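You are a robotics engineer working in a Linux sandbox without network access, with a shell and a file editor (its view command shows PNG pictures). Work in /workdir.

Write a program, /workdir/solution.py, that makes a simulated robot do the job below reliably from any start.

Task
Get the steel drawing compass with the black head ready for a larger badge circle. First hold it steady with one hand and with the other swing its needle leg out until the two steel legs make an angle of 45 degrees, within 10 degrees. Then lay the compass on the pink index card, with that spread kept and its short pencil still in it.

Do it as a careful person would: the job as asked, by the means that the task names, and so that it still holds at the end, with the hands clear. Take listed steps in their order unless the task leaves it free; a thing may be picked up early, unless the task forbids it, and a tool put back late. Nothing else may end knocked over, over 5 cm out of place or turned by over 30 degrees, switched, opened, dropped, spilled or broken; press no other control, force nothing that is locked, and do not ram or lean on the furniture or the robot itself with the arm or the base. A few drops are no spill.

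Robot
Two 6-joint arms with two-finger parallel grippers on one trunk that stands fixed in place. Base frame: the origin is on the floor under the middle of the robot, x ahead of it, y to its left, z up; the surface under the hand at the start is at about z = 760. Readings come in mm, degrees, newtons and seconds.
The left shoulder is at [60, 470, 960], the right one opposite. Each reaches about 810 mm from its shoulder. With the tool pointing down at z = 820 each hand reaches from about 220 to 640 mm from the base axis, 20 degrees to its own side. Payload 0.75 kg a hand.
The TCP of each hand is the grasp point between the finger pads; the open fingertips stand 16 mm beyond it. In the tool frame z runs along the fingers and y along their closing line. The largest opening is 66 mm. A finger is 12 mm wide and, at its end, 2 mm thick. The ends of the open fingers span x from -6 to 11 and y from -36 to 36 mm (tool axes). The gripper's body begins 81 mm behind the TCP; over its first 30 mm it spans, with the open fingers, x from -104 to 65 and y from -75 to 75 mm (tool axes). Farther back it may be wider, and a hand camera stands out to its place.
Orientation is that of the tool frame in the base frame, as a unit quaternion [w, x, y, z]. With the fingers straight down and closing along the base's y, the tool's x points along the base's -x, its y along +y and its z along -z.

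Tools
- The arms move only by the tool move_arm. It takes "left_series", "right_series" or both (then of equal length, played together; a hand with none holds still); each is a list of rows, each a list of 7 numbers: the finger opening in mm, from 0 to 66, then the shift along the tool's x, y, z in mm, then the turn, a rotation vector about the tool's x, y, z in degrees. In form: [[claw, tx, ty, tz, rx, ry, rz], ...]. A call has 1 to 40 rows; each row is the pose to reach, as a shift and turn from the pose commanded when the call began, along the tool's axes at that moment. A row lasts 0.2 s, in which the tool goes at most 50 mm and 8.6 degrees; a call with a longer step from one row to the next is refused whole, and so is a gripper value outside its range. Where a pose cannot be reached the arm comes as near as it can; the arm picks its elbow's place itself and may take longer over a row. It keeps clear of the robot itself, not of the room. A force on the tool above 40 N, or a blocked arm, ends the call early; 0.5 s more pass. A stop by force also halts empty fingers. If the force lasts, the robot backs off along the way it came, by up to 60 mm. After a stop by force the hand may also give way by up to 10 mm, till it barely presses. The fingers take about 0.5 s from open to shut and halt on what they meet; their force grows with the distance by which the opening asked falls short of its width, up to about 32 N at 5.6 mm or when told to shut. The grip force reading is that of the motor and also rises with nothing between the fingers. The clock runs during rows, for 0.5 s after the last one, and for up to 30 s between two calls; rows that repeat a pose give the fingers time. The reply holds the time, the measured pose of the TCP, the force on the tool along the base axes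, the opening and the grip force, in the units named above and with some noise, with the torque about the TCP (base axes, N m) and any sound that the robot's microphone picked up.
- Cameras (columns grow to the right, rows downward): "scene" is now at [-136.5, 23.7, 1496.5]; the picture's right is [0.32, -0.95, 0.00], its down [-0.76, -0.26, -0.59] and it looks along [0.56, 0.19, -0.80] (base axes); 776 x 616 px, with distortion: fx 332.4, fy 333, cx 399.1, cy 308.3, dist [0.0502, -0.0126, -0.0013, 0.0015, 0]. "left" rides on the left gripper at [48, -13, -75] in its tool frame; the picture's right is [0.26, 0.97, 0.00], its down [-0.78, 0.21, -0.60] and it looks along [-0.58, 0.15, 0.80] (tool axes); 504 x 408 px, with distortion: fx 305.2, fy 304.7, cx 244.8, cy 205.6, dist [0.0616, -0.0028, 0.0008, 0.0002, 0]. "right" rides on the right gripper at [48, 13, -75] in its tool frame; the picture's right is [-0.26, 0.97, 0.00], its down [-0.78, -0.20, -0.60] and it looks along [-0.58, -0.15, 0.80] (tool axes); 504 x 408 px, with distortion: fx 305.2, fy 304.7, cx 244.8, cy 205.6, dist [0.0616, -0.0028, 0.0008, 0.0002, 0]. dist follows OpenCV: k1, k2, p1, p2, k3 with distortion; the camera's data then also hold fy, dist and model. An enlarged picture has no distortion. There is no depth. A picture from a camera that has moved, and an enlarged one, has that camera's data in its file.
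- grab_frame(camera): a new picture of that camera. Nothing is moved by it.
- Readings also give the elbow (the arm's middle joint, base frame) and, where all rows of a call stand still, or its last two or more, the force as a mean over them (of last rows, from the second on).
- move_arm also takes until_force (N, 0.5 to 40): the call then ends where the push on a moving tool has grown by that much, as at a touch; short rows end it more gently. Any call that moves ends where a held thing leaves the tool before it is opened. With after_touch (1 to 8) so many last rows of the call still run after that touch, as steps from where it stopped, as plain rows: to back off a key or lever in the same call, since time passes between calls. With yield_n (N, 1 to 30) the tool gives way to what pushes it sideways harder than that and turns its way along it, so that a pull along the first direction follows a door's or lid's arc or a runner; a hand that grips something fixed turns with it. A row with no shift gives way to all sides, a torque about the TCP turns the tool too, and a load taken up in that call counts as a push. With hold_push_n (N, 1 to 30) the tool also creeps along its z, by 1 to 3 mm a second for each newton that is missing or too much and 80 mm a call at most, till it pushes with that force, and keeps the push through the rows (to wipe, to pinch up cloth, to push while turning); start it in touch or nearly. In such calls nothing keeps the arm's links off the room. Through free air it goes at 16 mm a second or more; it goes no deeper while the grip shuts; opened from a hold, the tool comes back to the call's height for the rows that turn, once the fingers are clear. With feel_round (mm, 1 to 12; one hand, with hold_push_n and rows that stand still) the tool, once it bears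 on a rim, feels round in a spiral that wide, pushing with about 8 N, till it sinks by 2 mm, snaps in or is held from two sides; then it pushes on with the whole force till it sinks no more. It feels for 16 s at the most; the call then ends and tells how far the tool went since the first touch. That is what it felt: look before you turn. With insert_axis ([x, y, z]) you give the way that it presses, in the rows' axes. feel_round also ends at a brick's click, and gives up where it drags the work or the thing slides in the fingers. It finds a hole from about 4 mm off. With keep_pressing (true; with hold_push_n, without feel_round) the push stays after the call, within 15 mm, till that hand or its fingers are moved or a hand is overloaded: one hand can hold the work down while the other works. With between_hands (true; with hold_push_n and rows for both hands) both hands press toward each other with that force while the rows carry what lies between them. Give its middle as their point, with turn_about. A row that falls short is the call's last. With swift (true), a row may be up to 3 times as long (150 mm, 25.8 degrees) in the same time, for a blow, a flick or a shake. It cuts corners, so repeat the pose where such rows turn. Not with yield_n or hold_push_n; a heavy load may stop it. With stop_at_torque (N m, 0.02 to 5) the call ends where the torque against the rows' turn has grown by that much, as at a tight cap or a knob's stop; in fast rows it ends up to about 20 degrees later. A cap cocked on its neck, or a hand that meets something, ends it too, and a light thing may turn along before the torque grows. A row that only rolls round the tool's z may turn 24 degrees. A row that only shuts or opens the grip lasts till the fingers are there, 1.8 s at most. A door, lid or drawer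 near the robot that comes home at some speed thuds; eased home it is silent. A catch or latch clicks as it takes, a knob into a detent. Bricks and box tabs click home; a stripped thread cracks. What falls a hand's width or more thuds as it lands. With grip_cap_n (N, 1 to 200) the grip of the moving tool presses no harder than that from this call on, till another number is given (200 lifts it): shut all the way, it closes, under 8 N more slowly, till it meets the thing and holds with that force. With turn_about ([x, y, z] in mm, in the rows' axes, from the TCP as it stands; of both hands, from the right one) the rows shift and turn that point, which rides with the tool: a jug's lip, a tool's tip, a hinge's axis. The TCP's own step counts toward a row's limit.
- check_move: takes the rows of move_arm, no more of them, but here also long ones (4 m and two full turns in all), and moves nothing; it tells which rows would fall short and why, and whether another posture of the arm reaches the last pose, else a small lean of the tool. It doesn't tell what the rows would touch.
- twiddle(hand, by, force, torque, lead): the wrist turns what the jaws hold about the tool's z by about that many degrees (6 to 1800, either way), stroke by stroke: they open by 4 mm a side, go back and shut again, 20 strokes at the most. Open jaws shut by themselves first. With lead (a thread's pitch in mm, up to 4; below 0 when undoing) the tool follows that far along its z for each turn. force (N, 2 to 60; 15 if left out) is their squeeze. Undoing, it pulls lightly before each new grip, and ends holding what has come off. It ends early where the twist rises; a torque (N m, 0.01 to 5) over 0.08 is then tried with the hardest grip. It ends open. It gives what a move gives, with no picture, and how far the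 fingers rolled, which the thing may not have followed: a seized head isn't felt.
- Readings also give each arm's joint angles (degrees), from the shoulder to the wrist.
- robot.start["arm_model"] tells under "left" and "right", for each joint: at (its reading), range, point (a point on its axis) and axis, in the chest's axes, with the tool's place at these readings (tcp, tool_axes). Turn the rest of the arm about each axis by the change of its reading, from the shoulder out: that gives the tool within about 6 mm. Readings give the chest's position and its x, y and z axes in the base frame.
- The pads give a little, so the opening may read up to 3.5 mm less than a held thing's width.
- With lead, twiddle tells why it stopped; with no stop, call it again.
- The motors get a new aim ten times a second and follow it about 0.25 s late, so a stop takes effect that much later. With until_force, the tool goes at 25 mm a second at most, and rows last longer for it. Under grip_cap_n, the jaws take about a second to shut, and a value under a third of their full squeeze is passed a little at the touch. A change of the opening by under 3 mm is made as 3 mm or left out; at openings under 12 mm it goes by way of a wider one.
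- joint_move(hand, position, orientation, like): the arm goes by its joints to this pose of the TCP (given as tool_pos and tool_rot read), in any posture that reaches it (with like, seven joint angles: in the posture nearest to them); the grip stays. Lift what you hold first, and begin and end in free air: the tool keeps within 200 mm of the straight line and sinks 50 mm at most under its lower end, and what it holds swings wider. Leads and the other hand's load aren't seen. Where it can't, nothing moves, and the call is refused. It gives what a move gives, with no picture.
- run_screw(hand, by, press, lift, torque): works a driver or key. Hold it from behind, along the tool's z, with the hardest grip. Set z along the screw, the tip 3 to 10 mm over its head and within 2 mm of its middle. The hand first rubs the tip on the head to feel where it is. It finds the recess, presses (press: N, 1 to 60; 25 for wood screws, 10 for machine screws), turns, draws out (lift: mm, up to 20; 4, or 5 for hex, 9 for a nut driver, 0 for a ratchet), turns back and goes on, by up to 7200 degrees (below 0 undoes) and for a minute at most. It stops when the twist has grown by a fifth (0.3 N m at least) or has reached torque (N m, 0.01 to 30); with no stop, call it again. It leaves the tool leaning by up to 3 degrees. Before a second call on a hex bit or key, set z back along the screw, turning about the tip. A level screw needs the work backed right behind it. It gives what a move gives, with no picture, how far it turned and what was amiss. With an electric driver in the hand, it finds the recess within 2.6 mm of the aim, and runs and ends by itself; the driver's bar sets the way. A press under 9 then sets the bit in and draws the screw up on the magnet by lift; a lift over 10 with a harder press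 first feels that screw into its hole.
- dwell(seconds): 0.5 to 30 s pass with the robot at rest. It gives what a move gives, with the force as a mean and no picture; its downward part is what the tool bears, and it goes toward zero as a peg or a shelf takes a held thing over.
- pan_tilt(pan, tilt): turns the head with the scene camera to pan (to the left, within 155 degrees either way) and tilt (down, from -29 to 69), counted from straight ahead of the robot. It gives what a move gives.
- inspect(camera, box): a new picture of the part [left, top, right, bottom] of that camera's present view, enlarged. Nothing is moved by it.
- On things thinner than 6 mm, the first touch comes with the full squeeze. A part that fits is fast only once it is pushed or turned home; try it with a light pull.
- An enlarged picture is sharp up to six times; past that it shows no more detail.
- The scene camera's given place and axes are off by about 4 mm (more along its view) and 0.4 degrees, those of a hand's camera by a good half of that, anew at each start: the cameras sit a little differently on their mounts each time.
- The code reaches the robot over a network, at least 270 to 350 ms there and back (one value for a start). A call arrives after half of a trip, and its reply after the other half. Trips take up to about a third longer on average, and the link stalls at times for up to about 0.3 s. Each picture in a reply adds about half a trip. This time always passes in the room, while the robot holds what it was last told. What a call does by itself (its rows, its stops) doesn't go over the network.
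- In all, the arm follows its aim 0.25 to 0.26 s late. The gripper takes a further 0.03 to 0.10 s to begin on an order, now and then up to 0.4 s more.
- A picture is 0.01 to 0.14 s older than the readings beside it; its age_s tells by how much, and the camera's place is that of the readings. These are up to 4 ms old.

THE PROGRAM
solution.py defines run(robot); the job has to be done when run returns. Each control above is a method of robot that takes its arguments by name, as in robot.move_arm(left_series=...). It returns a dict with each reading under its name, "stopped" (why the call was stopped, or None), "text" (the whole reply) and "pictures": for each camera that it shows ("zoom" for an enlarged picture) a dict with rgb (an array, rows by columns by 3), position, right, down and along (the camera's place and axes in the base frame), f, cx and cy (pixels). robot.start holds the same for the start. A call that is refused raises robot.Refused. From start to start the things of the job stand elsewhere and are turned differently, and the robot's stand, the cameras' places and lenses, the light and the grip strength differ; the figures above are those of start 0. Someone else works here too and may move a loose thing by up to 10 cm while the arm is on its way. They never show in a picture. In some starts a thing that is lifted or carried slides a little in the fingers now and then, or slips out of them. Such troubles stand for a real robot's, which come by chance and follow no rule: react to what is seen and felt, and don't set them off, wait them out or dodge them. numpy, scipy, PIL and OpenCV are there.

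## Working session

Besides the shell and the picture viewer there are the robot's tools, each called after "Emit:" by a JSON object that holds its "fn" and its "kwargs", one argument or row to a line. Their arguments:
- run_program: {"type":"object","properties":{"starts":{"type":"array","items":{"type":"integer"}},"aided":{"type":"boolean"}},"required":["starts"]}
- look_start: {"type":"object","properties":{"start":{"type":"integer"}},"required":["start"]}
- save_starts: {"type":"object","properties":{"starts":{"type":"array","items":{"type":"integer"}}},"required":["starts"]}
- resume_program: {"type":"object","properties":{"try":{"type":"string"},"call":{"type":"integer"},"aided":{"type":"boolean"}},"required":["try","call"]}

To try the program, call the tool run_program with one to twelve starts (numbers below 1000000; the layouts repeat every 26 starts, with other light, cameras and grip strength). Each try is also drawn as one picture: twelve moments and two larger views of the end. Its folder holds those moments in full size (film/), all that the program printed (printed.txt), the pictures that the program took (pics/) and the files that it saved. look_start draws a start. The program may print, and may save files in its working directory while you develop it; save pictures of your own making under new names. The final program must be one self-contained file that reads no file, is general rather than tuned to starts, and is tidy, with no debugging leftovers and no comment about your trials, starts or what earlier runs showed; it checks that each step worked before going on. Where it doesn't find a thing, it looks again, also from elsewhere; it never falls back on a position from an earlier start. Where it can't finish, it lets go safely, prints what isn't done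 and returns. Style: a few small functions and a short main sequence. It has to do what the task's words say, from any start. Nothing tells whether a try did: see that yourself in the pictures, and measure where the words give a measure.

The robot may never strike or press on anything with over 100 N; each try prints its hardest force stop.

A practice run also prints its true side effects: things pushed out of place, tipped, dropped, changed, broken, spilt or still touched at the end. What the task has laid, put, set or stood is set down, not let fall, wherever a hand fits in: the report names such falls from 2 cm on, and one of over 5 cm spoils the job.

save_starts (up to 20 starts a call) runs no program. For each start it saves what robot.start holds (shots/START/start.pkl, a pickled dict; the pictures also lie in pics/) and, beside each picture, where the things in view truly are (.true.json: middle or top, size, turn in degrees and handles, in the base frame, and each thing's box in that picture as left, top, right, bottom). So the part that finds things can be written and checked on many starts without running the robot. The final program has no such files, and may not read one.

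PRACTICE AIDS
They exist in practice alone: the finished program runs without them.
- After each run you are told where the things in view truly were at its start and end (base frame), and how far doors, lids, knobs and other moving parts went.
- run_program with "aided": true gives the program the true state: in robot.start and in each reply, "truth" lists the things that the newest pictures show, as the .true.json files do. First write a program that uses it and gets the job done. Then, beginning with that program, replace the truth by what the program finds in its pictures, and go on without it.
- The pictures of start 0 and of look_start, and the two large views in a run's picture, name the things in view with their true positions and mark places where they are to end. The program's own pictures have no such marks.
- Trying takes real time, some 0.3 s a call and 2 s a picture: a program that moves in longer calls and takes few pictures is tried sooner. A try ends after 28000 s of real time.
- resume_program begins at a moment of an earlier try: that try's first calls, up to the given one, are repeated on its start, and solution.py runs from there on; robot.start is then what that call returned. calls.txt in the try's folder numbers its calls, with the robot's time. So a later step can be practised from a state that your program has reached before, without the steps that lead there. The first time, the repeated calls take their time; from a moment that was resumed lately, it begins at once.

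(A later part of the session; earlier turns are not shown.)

View /workdir/pics/m.png

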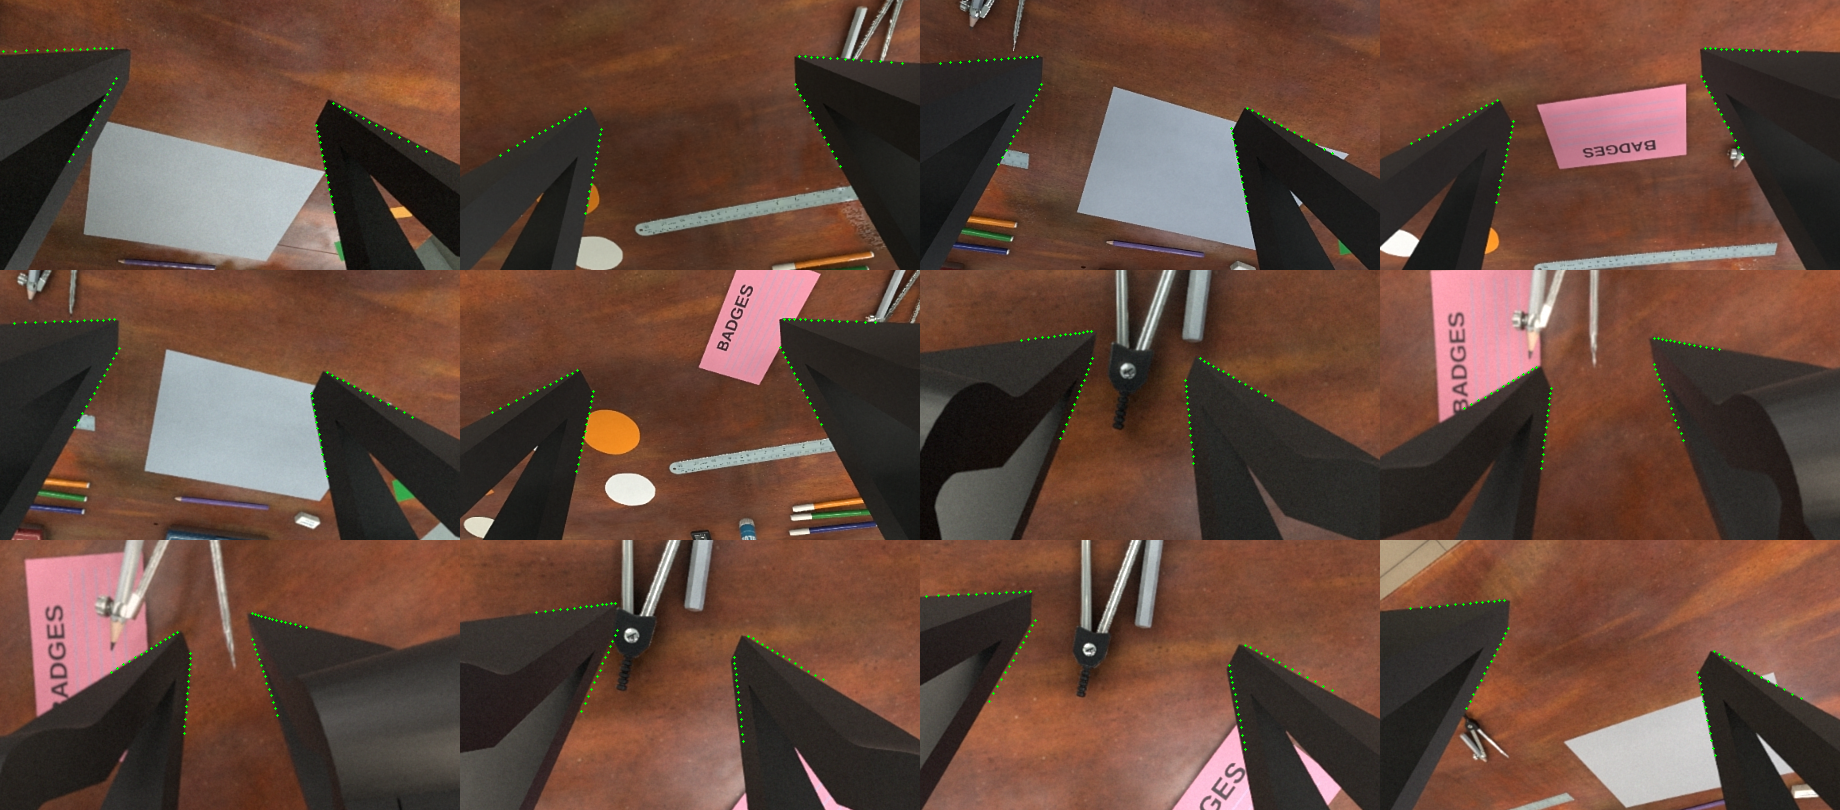

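```bash
cd /workdir && ls -la && cat lib0.py && cat vis.py
```

```text
total 76
drwxr-xr-x  6 agent agent 4096 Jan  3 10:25 .
drwxr-xr-x 22 root  root  4096 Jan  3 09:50 ..
-rw-r--r--  1 agent agent 1980 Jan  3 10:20 fing.py
-rw-r--r--  1 agent agent 2814 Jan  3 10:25 fing2.py
-rw-r--r--  1 agent agent 4706 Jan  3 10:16 lib0.py
-rw-r--r--  1 agent agent  653 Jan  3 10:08 mont.py
drwxr-xr-x  2 agent agent 4096 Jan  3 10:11 pics
drwxr-xr-x  9 agent agent 4096 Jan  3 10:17 runs
drwxr-xr-x 28 agent agent 4096 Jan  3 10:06 shots
-rw-r--r--  1 agent agent 6313 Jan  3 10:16 solution.py
drwxr-xr-x  3 agent agent 4096 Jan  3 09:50 start0
-rw-r--r--  1 agent agent  735 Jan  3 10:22 t1.py
-rw-r--r--  1 agent agent 2403 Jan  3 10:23 t2.py
-rw-r--r--  1 agent agent  643 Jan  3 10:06 tab.py
-rw-r--r--  1 agent agent 1373 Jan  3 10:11 util.py
-rw-r--r--  1 agent agent 7907 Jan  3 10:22 vis.py
import numpy as np, cv2, time, pickle
from scipy.spatial.transform import Rotation as Rot
np.set_printoptions(precision=1,suppress=True,linewidth=200)
def rot(v): return cv2.Rodrigues(np.radians(np.asarray(v,float)))[0]
def rotvec(R): return Rot.from_matrix(R).as_rotvec(degrees=True)
def frame(yaw,pitch): return rot([0,0,yaw])@rot([0,-pitch,0])@np.diag([-1.,1,-1])
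def wrap(a): return (a+180)%360-180
J=[0,1,3,4,5,6]
class Arm:
    def __init__(s,robot,h):
        s.robot=robot;s.h=h;m=robot.start['arm_model'][h]; c=np.array([0,0,960.])
        s.at=np.array(m['at'])[J];s.rng=np.array(m['range'])[J];s.pt=np.array(m['point'])[J]+c
        s.ax=np.array(m['axis'])[J];s.ax/=np.linalg.norm(s.ax,axis=1)[:,None]
        s.tcp=np.array(m['tcp'])+c;s.R0=Rot.from_matrix(np.array(m['tool_axes']).T).as_matrix()
        s.read(robot.start); s.cp=s.p.copy(); s.cR=frame(0,0); s.cq=s.ik(s.cp,s.cR,s.q)
        s.lag=np.zeros((2,6)); s.claw=66
    def read(s,r):
        h=s.h; w,x,y,z=r[h+'_tool_rot']; s.r=r
        s.p=np.array(r[h+'_tool_pos'],float); s.R=Rot.from_quat([x,y,z,w]).as_matrix()
        s.q=s.ik(s.p,s.R,np.array(r[h+'_joint angles'])[J]); s.F=np.array(r[h+'_force']); s.w=r[h+'_gripper_width']
    def fk(s,q):
        R=np.eye(3);t=np.zeros(3);A=[];P=[]
        for a,p,d in zip(s.ax,s.pt,q-s.at):
            A.append(R@a);P.append(R@p+t);Q=rot(a*d); t=t+R@(p-Q@p);R=R@Q
        p=R@s.tcp+t;A=np.array(A)
        return p,R@s.R0,np.vstack([np.radians(np.cross(A,p-np.array(P))).T,A.T])
    def ik(s,p,R,q):
        for _ in range(30):
            p0,R0,Jc=s.fk(q);e=np.r_[p-p0,rotvec(R@R0.T)]
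            if np.abs(e).max()<.01:break
            d=np.linalg.solve(Jc.T@Jc+1e-4*np.eye(6),Jc.T@e); q=q+d*min(1,15/np.abs(d).max())
        return q
    def play(s,poses,claw=None,**k):
        if claw is not None: s.claw=claw
        for i in range(0,len(poses),40):
            rows=[[float(s.claw),*map(float,s.cR.T@(p-s.cp)),*map(float,rotvec(s.cR.T@R))] for p,R in poses[i:i+40]]
            r=s.robot.move_arm(**{s.h+'_series':rows},**k)
            for p,R in poses[i:i+40]: s.cq=s.ik(p,R,s.cq)
            s.cp,s.cR=p,R; q0=s.q; s.read(r)
            odd=[l for l in r['text'].split('\n') if ':' not in l or 'reach' in l or 'sound' in l or 'left the' in l]
            print(s.h[0],r['clock'],s.p,'q',s.q.round(),'F',s.F.round(),'w',s.w,r[s.h+'_finger_force'],r['stopped'] or '',odd or '')
            if r['stopped'] or 'out of reach' in r['text']: s.cp,s.cR,s.cq=s.p,s.R,s.q; break
        return r
    def line(s,p,R,claw=None,step=20,hold=0,**k):
        p=np.array(p,float);w=rotvec(R@s.cR.T);n=int(max(np.linalg.norm(p-s.cp)/step,np.linalg.norm(w)/6))+1
        return s.play([(s.cp+(p-s.cp)*min(i/n,1),rot(w*min(i/n,1))@s.cR) for i in range(1,n+1+hold)],claw,**k)
    def settle(s,p,R,claw=None,tol=1.0,step=12):
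        goal=s.ik(p,R,s.q)
        for i in range(6):
            d=goal-s.q; up=(d>0).astype(int); busy=np.abs(d)>.07
            lag=np.where(busy,s.lag[up,range(6)],s.cq-goal)
            s.line(*s.fk(goal+lag)[:2],claw,step=step)
            s.lag[up[busy],np.arange(6)[busy]]=np.clip(s.cq-s.q,-3,3)[busy]
            print('   err',s.p-p,rotvec(s.R@R.T))
            if np.abs(s.p-p).max()<tol: break
    def grip(s,w,**k): return s.play([(s.cp,s.cR)]*2,w,**k)
    def go(s,p,yaw,pitch,claw=None):
        S=s.pt[1]
        def polar(p,yaw,pitch):
            az=np.degrees(np.arctan2(p[1]-S[1],p[0]-S[0])); return np.array([np.hypot(*(p-S)[:2]),az,p[2],wrap(yaw-az),pitch])
        y0=np.degrees(np.arctan2(-s.cR[0,1],s.cR[1,1])); pi0=np.degrees(np.arcsin(-s.cR[2,0]))
        a=polar(s.cp,y0,pi0);b=polar(np.array(p,float),yaw,pitch);d=np.abs(b-a)
        n=int(max(np.hypot(np.hypot(d[0],d[2]),d[1]*11)/30,np.hypot(abs(b[1]+b[3]-a[1]-a[3]),d[4])/7))+1
        P=[]
        for i in list(range(1,n+1))+[n]:
            r,az,z,dl,pi=a+(b-a)*i/n
            P.append((np.array([S[0]+r*np.cos(np.radians(az)),S[1]+r*np.sin(np.radians(az)),z]),frame(az+dl,pi)))
        return s.play(P,claw)
def proj(c,p):
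    d=np.array(p)-c['position']; z=d@c['along']
    return np.array([c['cx']+c['f']*(d@c['right'])/z,c['cy']+c['f']*(d@c['down'])/z])
def zoom(robot,p,w=130):
    u,v=proj(robot.start['pictures']['scene'],p)
    r=robot.inspect(camera='scene',box=[int(u-w/2),int(v-w*.4),int(u+w/2),int(v+w*.4)]); tr(r); return r
def tr(r):
    for t in r.get('truth') or []:
        if t['name'] in('compass needle leg','compass head'): print('   TRUTH',{k:v for k,v in t.items() if k in('name','pivot','axis','now','handles')})
def pic(robot,c):
    r=robot.grab_frame(camera=c); tr(r); return r
def u(a): return np.array([np.cos(np.radians(a)),np.sin(np.radians(a)),0])
from collections import namedtuple
import cv2
import numpy as np
from scipy.ndimage import gaussian_filter1d
from scipy.spatial.transform import Rotation

UP = np.array([0.0, 0.0, 1.0])
DESK_Z = 760.0
LYING_Z = DESK_Z + 5
DRAWN_SPREAD = 23.6
Compass = namedtuple("Compass", "pivot axes spread")
# side, from x y half-width, to x y half-width, half-height, capped ends
PARTS = {
    "needle leg": (1, 10.0, 3.9, 2.0, 66.0, 13.6, 2.0, 0.0, ()),
    "needle": (1, 66.0, 13.6, 2.0, 76.0, 15.3, 0.6, 0.0, ()),
    "pencil leg": (-1, 10.0, -3.9, 2.0, 55.0, -12.8, 2.0, 0.0, ()),
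    "pencil": (-1, 14.0, -23.2, 3.7, 64.0, -21.1, 3.7, 0.0, (0,)),
    "nut": (-1, 67.0, -27.0, 5.5, 67.2, -30.5, 5.5, 0.0, ()),
    "head": (0, -3.5, 0.0, 7.7, 9.0, 0.0, 7.7, 4.0, ()),
    "shoulder": (0, -9.5, 0.0, 3.2, -3.5, 0.0, 7.7, 4.0, ()),
    "stem": (0, -26.0, 0.0, 2.0, -12.0, 0.0, 2.0, 0.0, (0,)),
}

def turn(degrees):
    return cv2.Rodrigues(np.radians(np.asarray(degrees, float)))[0]
def turn_of(axes):
    return Rotation.from_matrix(axes).as_rotvec(degrees=True)
def unit(v):
    return v / np.linalg.norm(v, axis=-1, keepdims=True)

def project(pic, points):
    d = np.asarray(points, float) - pic["position"]
    depth = np.maximum(d @ pic["along"], 1.0)
    x, y = d @ pic["right"] / depth, d @ pic["down"] / depth
    k1, k2, p1, p2, k3 = pic.get("dist", np.zeros(5))
    r = np.minimum(x * x + y * y, 3.0)
    bulge = 1 + r * (k1 + r * (k2 + r * k3))
    u = x * bulge + 2 * p1 * x * y + p2 * (r + 2 * x * x)
    v = y * bulge + 2 * p2 * x * y + p1 * (r + 2 * y * y)
    return np.stack([pic["cx"] + pic["f"] * u, pic["cy"] + pic.get("fy", pic["f"]) * v], -1)

def sample(pic, image, points):
    uv = project(pic, points).astype(np.float32)
    return cv2.remap(image, uv, None, cv2.INTER_LINEAR, borderValue=np.nan)

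def warmth(pic):
    rgb = cv2.GaussianBlur(pic["rgb"].astype(np.float32), (0, 0), 0.7)
    warm = rgb[..., 0] - rgb[..., 1:].min(axis=2)
    if "hidden" in pic: warm[pic["hidden"] > 0] = np.nan
    return warm, rgb[..., 0]

def part_ends(part, spread):
    side, x0, y0, r0, x1, y1, r1 = part[:7]
    swing = turn(UP * side * (spread - DRAWN_SPREAD) / 2)
    return swing @ [x0, y0, 0], swing @ [x1, y1, 0], r0, r1

def outline(compass, eye):
    up = compass.axes[:, 2]
    rows = []
    for k, part in enumerate(PARTS.values()):
        a, b, r0, r1 = part_ends(part, compass.spread)
        a, b = compass.pivot + compass.axes @ a, compass.pivot + compass.axes @ b
        along = unit(b - a); across = np.cross(up, along)
        t = np.linspace(0.1, 0.9, 3 + int(np.linalg.norm(b - a) / 3))[:, None]
        middle, radius = a + t * (b - a), r0 + t * (r1 - r0)
        edges = []
        for sign in (1, -1):
            tangent = b - a + sign * (r1 - r0) * across
            edges.append((middle + sign * radius * across * (part[7] > 0), tangent, sign * across, radius * (part[7] == 0), part[7]))
        if part[8]:
            edges.append((a + np.linspace(-0.4, 0.4, 4)[:, None] * r0 * across, across, -along, 0, 0.9 * r0))
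        for centre, tangent, outward, radius, height in edges:
            normal = unit(np.cross(tangent, centre - eye))
            normal *= np.sign(normal @ outward)[:, None]
            point = centre + radius * normal + height * np.sign(normal @ up)[:, None] * up
            rows.append(np.column_stack([point, normal, np.full((len(point), 2), [part[0], k])]))
    rows = np.vstack(rows)
    return rows[:, :3], rows[:, 3:6], rows[:, 6], rows[:, 7].astype(int)

def find_steps(pic, image, points, normals, reach):
    """Offset along each normal of the sharpest rise in image, and its height."""
    offsets = np.arange(-reach - 1.0, reach + 1.01, 0.2)
    profile = sample(pic, image, points[:, None] + offsets[:, None] * normals[:, None])
    rise = profile[:, 6:] - profile[:, :-6]
    rise = gaussian_filter1d(np.nan_to_num(rise), 1.0, axis=1)
    offsets = offsets[3:-3]
    best = np.argmax(rise * np.exp(-0.5 * (offsets / reach / 1.2) ** 2), axis=1)
    near = np.clip(rise, 1e-6, None) ** 2 * (np.abs(offsets - offsets[best, None]) < 0.7)
    seen = np.isfinite(profile[:, len(profile[0]) // 2 - 4:len(profile[0]) // 2 + 5]).all(axis=1)
    return near @ offsets / near.sum(axis=1), rise[np.arange(len(best)), best], seen

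def robust_step(slopes, offsets, weights, drift, sigma, scale):
    step = np.zeros(len(sigma))
    for _ in range(4):
        w = weights / (1 + ((offsets - slopes @ step) / scale) ** 2) / 0.6 ** 2
        step = np.linalg.solve(slopes.T * w @ slopes + np.diag(sigma ** -2), slopes.T * w @ offsets - drift / sigma ** 2)
    return step

def fit_compass(pic, guess, height_sigma, tilt_sigma=3.0, debug=None):
    warm, _ = warmth(pic)
    sigma = np.array([20, 20, height_sigma, tilt_sigma, tilt_sigma, 20, 20.0])
    c = guess
    for reach in (3, 3, 2.4, 2, 1.4, 1.4, 1, 1, 1, 1):
        points, normals, side, part = outline(c, pic["position"])
        offsets, rise, seen = find_steps(pic, warm, points, normals, reach)
        if seen.sum() < 30: return guess, np.zeros(len(PARTS)), 0
        around = np.nanpercentile(sample(pic, warm, (points + 3 * normals)[None, seen]), 70)
        weights = np.clip(rise / (0.35 * max(around, 12)), 0, 1) ** 2 * seen
        lever = np.radians(np.cross(points - c.pivot, normals))
        slopes = np.column_stack([normals, lever, side * (lever @ c.axes[:, 2]) / 2])
        drift = np.r_[c.pivot - guess.pivot, turn_of(c.axes @ guess.axes.T), c.spread - guess.spread]
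        step = robust_step(slopes, offsets, weights, drift, sigma, reach / 2.5)
        c = Compass(c.pivot + step[:3], turn(step[3:6]) @ c.axes, c.spread + step[6])
    good = (weights > 0.25) & (np.abs(offsets) < 0.7)
    if debug is not None: debug.update(points=points, normals=normals, offsets=offsets, weights=weights, seen=seen, good=good, part=part)
    return c, np.bincount(part, good, len(PARTS)) / np.maximum(np.bincount(part, seen, len(PARTS)), 4), good.sum() / seen.sum()

def top_view(pic, image, centre, half, scale):
    x, y = (np.arange(-(h // scale), h // scale + 1) * scale for h in half)
    grid = centre + np.stack(np.broadcast_arrays(x, y[:, None], 0.0), -1)
    return sample(pic, image, grid), grid

def stencil(axes, spread, scale):
    size = int(70 / scale)
    mask = np.zeros((2 * size + 1,) * 2, np.uint8)
    for part in PARTS.values():
        a, b, r0, r1 = part_ends(part, spread)
        across = np.cross(UP, unit(b - a))
        corners = np.array([a + r0 * across, b + r1 * across, b - r1 * across, a - r0 * across]) - MIDDLE
        cv2.fillConvexPoly(mask, np.int32(((corners @ axes.T)[:, :2] / scale + size) * 16), 255, cv2.LINE_AA, 4)
    shape = cv2.GaussianBlur(mask.astype(np.float32), (0, 0), 0.8 / scale)
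    shape /= shape.sum()
    return shape - cv2.GaussianBlur(shape, (0, 0), 6 / scale)
MIDDLE = np.array([28.0, -7.0, 0.0])

def match_compass(pic, centre, half, scale, poses, count=1):
    warm, red = warmth(pic)
    tint, grid = top_view(pic, warm / (red + 15), centre, half, scale)
    tint = np.maximum(np.nan_to_num(tint), 0)
    ground = cv2.morphologyEx(tint, cv2.MORPH_CLOSE, cv2.getStructuringElement(cv2.MORPH_ELLIPSE, (int(12 / scale) * 2 + 1,) * 2))
    grey = (ground - tint) / np.maximum(ground, 0.15)
    best, which = np.full(grey.shape, -1.0, np.float32), np.zeros(grey.shape, int)
    for k, pose in enumerate(poses):
        score = cv2.filter2D(grey, -1, stencil(*pose, scale), borderType=cv2.BORDER_CONSTANT)
        which[score > best] = k
        best = np.maximum(best, score)
    found = []
    for _ in range(count):
        row, column = np.unravel_index(best.argmax(), best.shape)
        axes, spread = poses[which[row, column]]
        found.append((Compass(grid[row, column] - axes @ MIDDLE, axes, spread), best[row, column]))
        cv2.circle(best, (int(column), int(row)), int(50 / scale), -1, -1)
    return found
```

```bash
cd /workdir && cat solution.py | tail -120 && cat util.py && cat fing2.py && cat mont.py && ls runs runs/008*
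```

```text
def frame(yaw,pitch): return rot([0,0,yaw])@rot([0,-pitch,0])@np.diag([-1.,1,-1])
def wrap(a): return (a+180)%360-180
J=[0,1,3,4,5,6]
class Arm:
    def __init__(s,robot,h):
        s.robot=robot;s.h=h;m=robot.start['arm_model'][h]; c=np.array([0,0,960.])
        s.at=np.array(m['at'])[J];s.rng=np.array(m['range'])[J];s.pt=np.array(m['point'])[J]+c
        s.ax=np.array(m['axis'])[J];s.ax/=np.linalg.norm(s.ax,axis=1)[:,None]
        s.tcp=np.array(m['tcp'])+c;s.R0=Rot.from_matrix(np.array(m['tool_axes']).T).as_matrix()
        s.read(robot.start); s.cp=s.p.copy(); s.cR=frame(0,0); s.cq=s.ik(s.cp,s.cR,s.q)
        s.lag=np.zeros((2,6)); s.claw=66
    def read(s,r):
        h=s.h; w,x,y,z=r[h+'_tool_rot']; s.r=r
        s.p=np.array(r[h+'_tool_pos'],float); s.R=Rot.from_quat([x,y,z,w]).as_matrix()
        s.q=s.ik(s.p,s.R,np.array(r[h+'_joint angles'])[J]); s.F=np.array(r[h+'_force']); s.w=r[h+'_gripper_width']
    def fk(s,q):
        R=np.eye(3);t=np.zeros(3);A=[];P=[]
        for a,p,d in zip(s.ax,s.pt,q-s.at):
            A.append(R@a);P.append(R@p+t);Q=rot(a*d); t=t+R@(p-Q@p);R=R@Q
        p=R@s.tcp+t;A=np.array(A)
        return p,R@s.R0,np.vstack([np.radians(np.cross(A,p-np.array(P))).T,A.T])
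    def ik(s,p,R,q):
        for _ in range(30):
            p0,R0,Jc=s.fk(q);e=np.r_[p-p0,rotvec(R@R0.T)]
            if np.abs(e).max()<.01:break
            d=np.linalg.solve(Jc.T@Jc+1e-4*np.eye(6),Jc.T@e); q=q+d*min(1,15/np.abs(d).max())
        return q
    def play(s,poses,claw=None,**k):
        if claw is not None: s.claw=claw
        for i in range(0,len(poses),40):
            rows=[[float(s.claw),*map(float,s.cR.T@(p-s.cp)),*map(float,rotvec(s.cR.T@R))] for p,R in poses[i:i+40]]
            r=s.robot.move_arm(**{s.h+'_series':rows},**k)
            for p,R in poses[i:i+40]: s.cq=s.ik(p,R,s.cq)
            s.cp,s.cR=p,R; q0=s.q; s.read(r)
            odd=[l for l in r['text'].split('\n') if ':' not in l or 'reach' in l or 'sound' in l or 'left the' in l]
            print(s.h[0],r['clock'],s.p,'q',s.q.round(),'F',s.F.round(),'w',s.w,r[s.h+'_finger_force'],r['stopped'] or '',odd or '')
            if r['stopped'] or 'out of reach' in r['text']: s.cp,s.cR,s.cq=s.p,s.R,s.q; break
        return r
    def line(s,p,R,claw=None,step=20,hold=0,**k):
        p=np.array(p,float);w=rotvec(R@s.cR.T);n=int(max(np.linalg.norm(p-s.cp)/step,np.linalg.norm(w)/6))+1
        return s.play([(s.cp+(p-s.cp)*min(i/n,1),rot(w*min(i/n,1))@s.cR) for i in range(1,n+1+hold)],claw,**k)
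    def settle(s,p,R,claw=None,tol=1.0,step=12):
        goal=s.ik(p,R,s.q)
        for i in range(6):
            d=goal-s.q; up=(d>0).astype(int); busy=np.abs(d)>.07
            lag=np.where(busy,s.lag[up,range(6)],s.cq-goal)
            s.line(*s.fk(goal+lag)[:2],claw,step=step)
            s.lag[up[busy],np.arange(6)[busy]]=np.clip(s.cq-s.q,-3,3)[busy]
            print('   err',s.p-p,rotvec(s.R@R.T))
            if np.abs(s.p-p).max()<tol: break
    def grip(s,w,**k): return s.play([(s.cp,s.cR)]*2,w,**k)
    def go(s,p,yaw,pitch,claw=None):
        S=s.pt[1]
        def polar(p,yaw,pitch):
            az=np.degrees(np.arctan2(p[1]-S[1],p[0]-S[0])); return np.array([np.hypot(*(p-S)[:2]),az,p[2],wrap(yaw-az),pitch])
        y0=np.degrees(np.arctan2(-s.cR[0,1],s.cR[1,1])); pi0=np.degrees(np.arcsin(-s.cR[2,0]))
        a=polar(s.cp,y0,pi0);b=polar(np.array(p,float),yaw,pitch);d=np.abs(b-a)
        n=int(max(np.hypot(np.hypot(d[0],d[2]),d[1]*11)/30,np.hypot(abs(b[1]+b[3]-a[1]-a[3]),d[4])/7))+1
        P=[]
        for i in list(range(1,n+1))+[n]:
            r,az,z,dl,pi=a+(b-a)*i/n
            P.append((np.array([S[0]+r*np.cos(np.radians(az)),S[1]+r*np.sin(np.radians(az)),z]),frame(az+dl,pi)))
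        return s.play(P,claw)
def proj(c,p):
    d=np.array(p)-c['position']; z=d@c['along']
    return np.array([c['cx']+c['f']*(d@c['right'])/z,c['cy']+c['f']*(d@c['down'])/z])
def zoom(robot,p,w=130):
    u,v=proj(robot.start['pictures']['scene'],p)
    r=robot.inspect(camera='scene',box=[int(u-w/2),int(v-w*.4),int(u+w/2),int(v+w*.4)]); tr(r); return r
def tr(r):
    for t in r.get('truth') or []:
        if t['name'] in('compass needle leg','compass head'): print('   TRUTH',{k:v for k,v in t.items() if k in('name','pivot','axis','now','handles')})
def pic(robot,c):
    r=robot.grab_frame(camera=c); tr(r); return r
def u(a): return np.array([np.cos(np.radians(a)),np.sin(np.radians(a)),0])
def run(robot):
    L=Arm(robot,'left');Rr=Arm(robot,'right')
    piv=np.array([t for t in robot.start['truth'] if t['name']=='compass head'][0]['pivot'],float)
    Rr.go([300,-250,950],0,0,66)
    for tgt in ([150,-100,740],[100,-100,740],[220,-100,740],[260,-100,740]):
        d=Rr.cR.T@(np.array(tgt)-Rr.cp)
        print(tgt,robot.check_move(right_series=[[66,*map(float,Rr.cR.T@(np.array(tgt[:2]+[950])-Rr.cp)),0,0,0],[66,*map(float,d),0,0,0]])['text'])
    h=-17.5; R=frame(h+180,-30)
    tip=np.array([3.,0,12])
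    g=piv+u(h)*2.5-R@tip
    L.go(g+[0,0,60],h+180,-30,32)
    L.settle(g+[0,0,30],R)
    pic(robot,'left')
    L.settle(g+[0,0,1],R)
    pic(robot,'left')
    L.grip(0)
    pic(robot,'left')
    L.settle(g+[0,0,30],R)
    pic(robot,'left')
    m=np.array([345.,-50,795]); h=-45; R=frame(h+180,-30)
    L.go(m-R@tip,h+180,-30)
    L.settle(m-R@tip,R)
    pic(robot,'left'); zoom(robot,m)
    piv=m-u(h)*2.5
    hs=h+21; Rs=frame(hs,-30)
    t=piv+u(h+23.2)*58-Rs@np.array([3.,0,7])
    Rr.go(t+u(hs)*40+[0,0,60],hs,-30,37)
    pic(robot,'right')
    Rr.settle(t+u(hs)*10+[0,0,25],Rs)
    pic(robot,'right')
    Rr.settle(t,Rs)
    pic(robot,'right'); pic(robot,'left'); zoom(robot,m)
    for w in (24,14,6):
        Rr.grip(w); L.read(Rr.r); print('left',L.p,L.F)
        pic(robot,'right')
    Rr.grip(22)
    pic(robot,'right')
    Rr.settle(t+u(hs)*20+[0,0,40],Rs,tol=5)
    pic(robot,'right'); pic(robot,'left'); zoom(robot,m)
    Rr.go([350,-300,950],hs,-30)
    L.settle(m-R@tip-[0,0,29],R)
    L.grip(26)
    pic(robot,'left')
    L.line(L.cp+[0,0,70],L.cR)
    pic(robot,'left')
import json,numpy as np,cv2
from PIL import Image
def load(f):
    f=f.replace('.png','')
    c=json.load(open(f+'.json'))
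    for k in('position','right','down','along','dist'):
        if k in c: c[k]=np.array(c[k],float)
    c['rgb']=np.array(Image.open(f+'.png').convert('RGB'))
    return c
def proj(c,P):
    d=np.asarray(P,float)-c['position']; z=d@c['along']
    x=d@c['right']/z; y=d@c['down']/z
    if 'dist' in c:
        k1,k2,p1,p2,k3=c['dist']; r=x*x+y*y; s=1+r*(k1+r*(k2+r*k3))
        x,y=x*s+2*p1*x*y+p2*(r+2*x*x), y*s+p1*(r+2*y*y)+2*p2*x*y
    return np.stack([c['cx']+c['f']*x,c['cy']+c.get('fy',c['f'])*y],-1)
def rect(c,o,yaw,xr,yr,s):
    a=np.radians(yaw); ex=np.array([np.cos(a),np.sin(a),0]); ey=np.array([-np.sin(a),np.cos(a),0])
    X,Y=np.meshgrid(np.arange(xr[0],xr[1],s),np.arange(yr[1],yr[0],-s))
    uv=proj(c,np.array(o)+X[...,None]*ex+Y[...,None]*ey).astype(np.float32)
    return cv2.remap(c['rgb'],uv[...,0],uv[...,1],cv2.INTER_CUBIC)
def grid(im,xr,yr,s,step=10):
    im=im.copy()
    for x in range(int(np.ceil(xr[0]/step))*step,xr[1],step):
        u=int(round((x-xr[0])/s)); im[::3,u]=(0,255,255); cv2.putText(im,str(x),(u+2,12),0,.4,(255,255,0))
    for y in range(int(np.ceil(yr[0]/step+.01))*step,yr[1],step):
        v=int(round((yr[1]-y)/s)); im[v,::3]=(0,255,255); cv2.putText(im,str(y),(2,v-2),0,.4,(255,255,0))
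    return im
from vis import *
import util,pickle,glob
from t2 import tile
from scipy.optimize import least_squares
np.set_printoptions(precision=2,suppress=True,linewidth=200)
def toolcam(c,r,h):
    w,x,y,z=r[h+'_tool_rot']; R=Rotation.from_quat([x,y,z,w]).as_matrix(); p=np.array(r[h+'_tool_pos'])
    c=dict(c); c['position']=R.T@(c['position']-p)
    for k in('right','down','along'): c[k]=R.T@c[k]
    return c
pics=[]
for s in range(26):
    d=pickle.load(open(f'shots/{s}/start.pkl','rb'))
    for h in('left','right'):
        c=toolcam(d['pictures'][h],d,h); c['w']=d[h+'_gripper_width']; c['id']=len(pics); pics.append(c)
print(np.mean([c['position'] for c in pics[::2]],0),np.std([c['position'] for c in pics[::2]],0),np.mean([c['position'] for c in pics[1::2]],0))
for f,i,w in(('008_start3/pics/010_left',6,32),('008_start3/pics/032_right',7,37),('008_start3/pics/058_right',7,22.4),('007_start8/pics/053_left',16,40),('007_start8/pics/008_left',16,66),('005_start1/pics/017_left',2,0)):
    c=dict(pics[i]); c['rgb']=util.load('runs/'+f)['rgb']; c['w']=w; 
    if w>0: pics+= [c]*3
for c in pics: c['red']=np.log(cv2.GaussianBlur(c['rgb'][...,0].astype(np.float32),(0,0),.8)+10)
def edges(M,w,eye):
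    A,A2,B,B2=M
    P=[];N=[]
    for s in(-1,1):
        for a,b,out in((A,A2,[-1,-1,0]),(B,B2,[1,1,0])):
            a=(a+[0,w/2,0])*[1,s,1]; b=(b+[0,w/2,0])*[1,s,1]
            p=a+np.linspace(.06,1,14)[:,None]*(b-a); n=unit(np.cross(b-a,p-eye)); mid=((A+B+A2+B2)/4+[0,w/2,0])*[1,s,1]
            P.append(p);N.append(n*np.sign(((p-mid)*n).sum(1))[:,None])
    return np.vstack(P),np.vstack(N)
mk=lambda m:np.array([[m[0],m[1],16],[m[2],m[3],-14],[m[4],m[5],16],[m[6],m[7],-14]])
m=np.array([-3,0,-8,0,7.5,1.5,14,12.]); T=np.zeros((52,3))
for reach in(7,5,4,3,2,1.5,1,1):
    obs=[]
    for c in pics:
        cc=dict(c,position=c['position']+T[c['id']]); P,N=edges(mk(m),c['w'],cc['position'])
        o,rise,seen=find_steps(cc,c['red'],P,N,reach); obs.append((P+o[:,None]*N-T[c['id']],N,np.clip(rise/.25,0,1)*seen))
    def res(x):
        TT=x[8:].reshape(-1,3); r=[]
        for c,(Q,N,w) in zip(pics,obs):
            P,_=edges(mk(x[:8]),c['w'],c['position']); r.append(((P-TT[c['id']]-Q)*N).sum(1)*w)
        return np.r_[np.concatenate(r),TT.ravel()*.05,TT.mean(0)*5,x[1]*.3,x[3]*.3]
    x0=np.r_[m,T.ravel()]
    x=least_squares(res,x0,loss='cauchy',f_scale=reach/3,max_nfev=4).x; m=x[:8];T=x[8:].reshape(-1,3)
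    print(reach,m,T.std(0),np.median(np.abs(res(x))))
print(T.min(0),T.max(0),T[[2,6,7,16]])
ims=[]
for c in pics[:6]+pics[52::3]+pics[12:13]:
    cc=dict(c,position=c['position']+T[c['id']]); P,N=edges(mk(m),c['w'],cc['position']); im=c['rgb'].copy()
    for p in project(cc,P): cv2.circle(im,tuple(np.int32(p+.5)),1,(0,255,0),-1)
    ims.append(im[60:330,20:480])
tile(ims,4,'pics/m.png')
import sys
from PIL import Image, ImageDraw
def mont(files,out,cols=3,scale=1.0):
    ims=[Image.open(f).convert('RGB') for f in files]
    w=int(max(i.width for i in ims)*scale);h=int(max(i.height for i in ims)*scale)
    rows=(len(ims)+cols-1)//cols
    W=Image.new('RGB',(cols*w,rows*h))
    for k,(i,f) in enumerate(zip(ims,files)):
        i=i.resize((int(i.width*scale),int(i.height*scale)),Image.LANCZOS)
        ImageDraw.Draw(i).text((3,3),'/'.join(f.split('/')[-3::2]),fill=(255,255,0))
        W.paste(i,((k%cols)*w,(k//cols)*h))
    W.save(out)
if __name__=='__main__':
    mont(sys.argv[4:],sys.argv[1],int(sys.argv[2]),float(sys.argv[3]))
runs:
002_start1
004_start6
005_start1
006_start1
007_start1
007_start8
008_start3

runs/008_start3:
calls.txt
film
film.png
pics
printed.txt
solution.py
```

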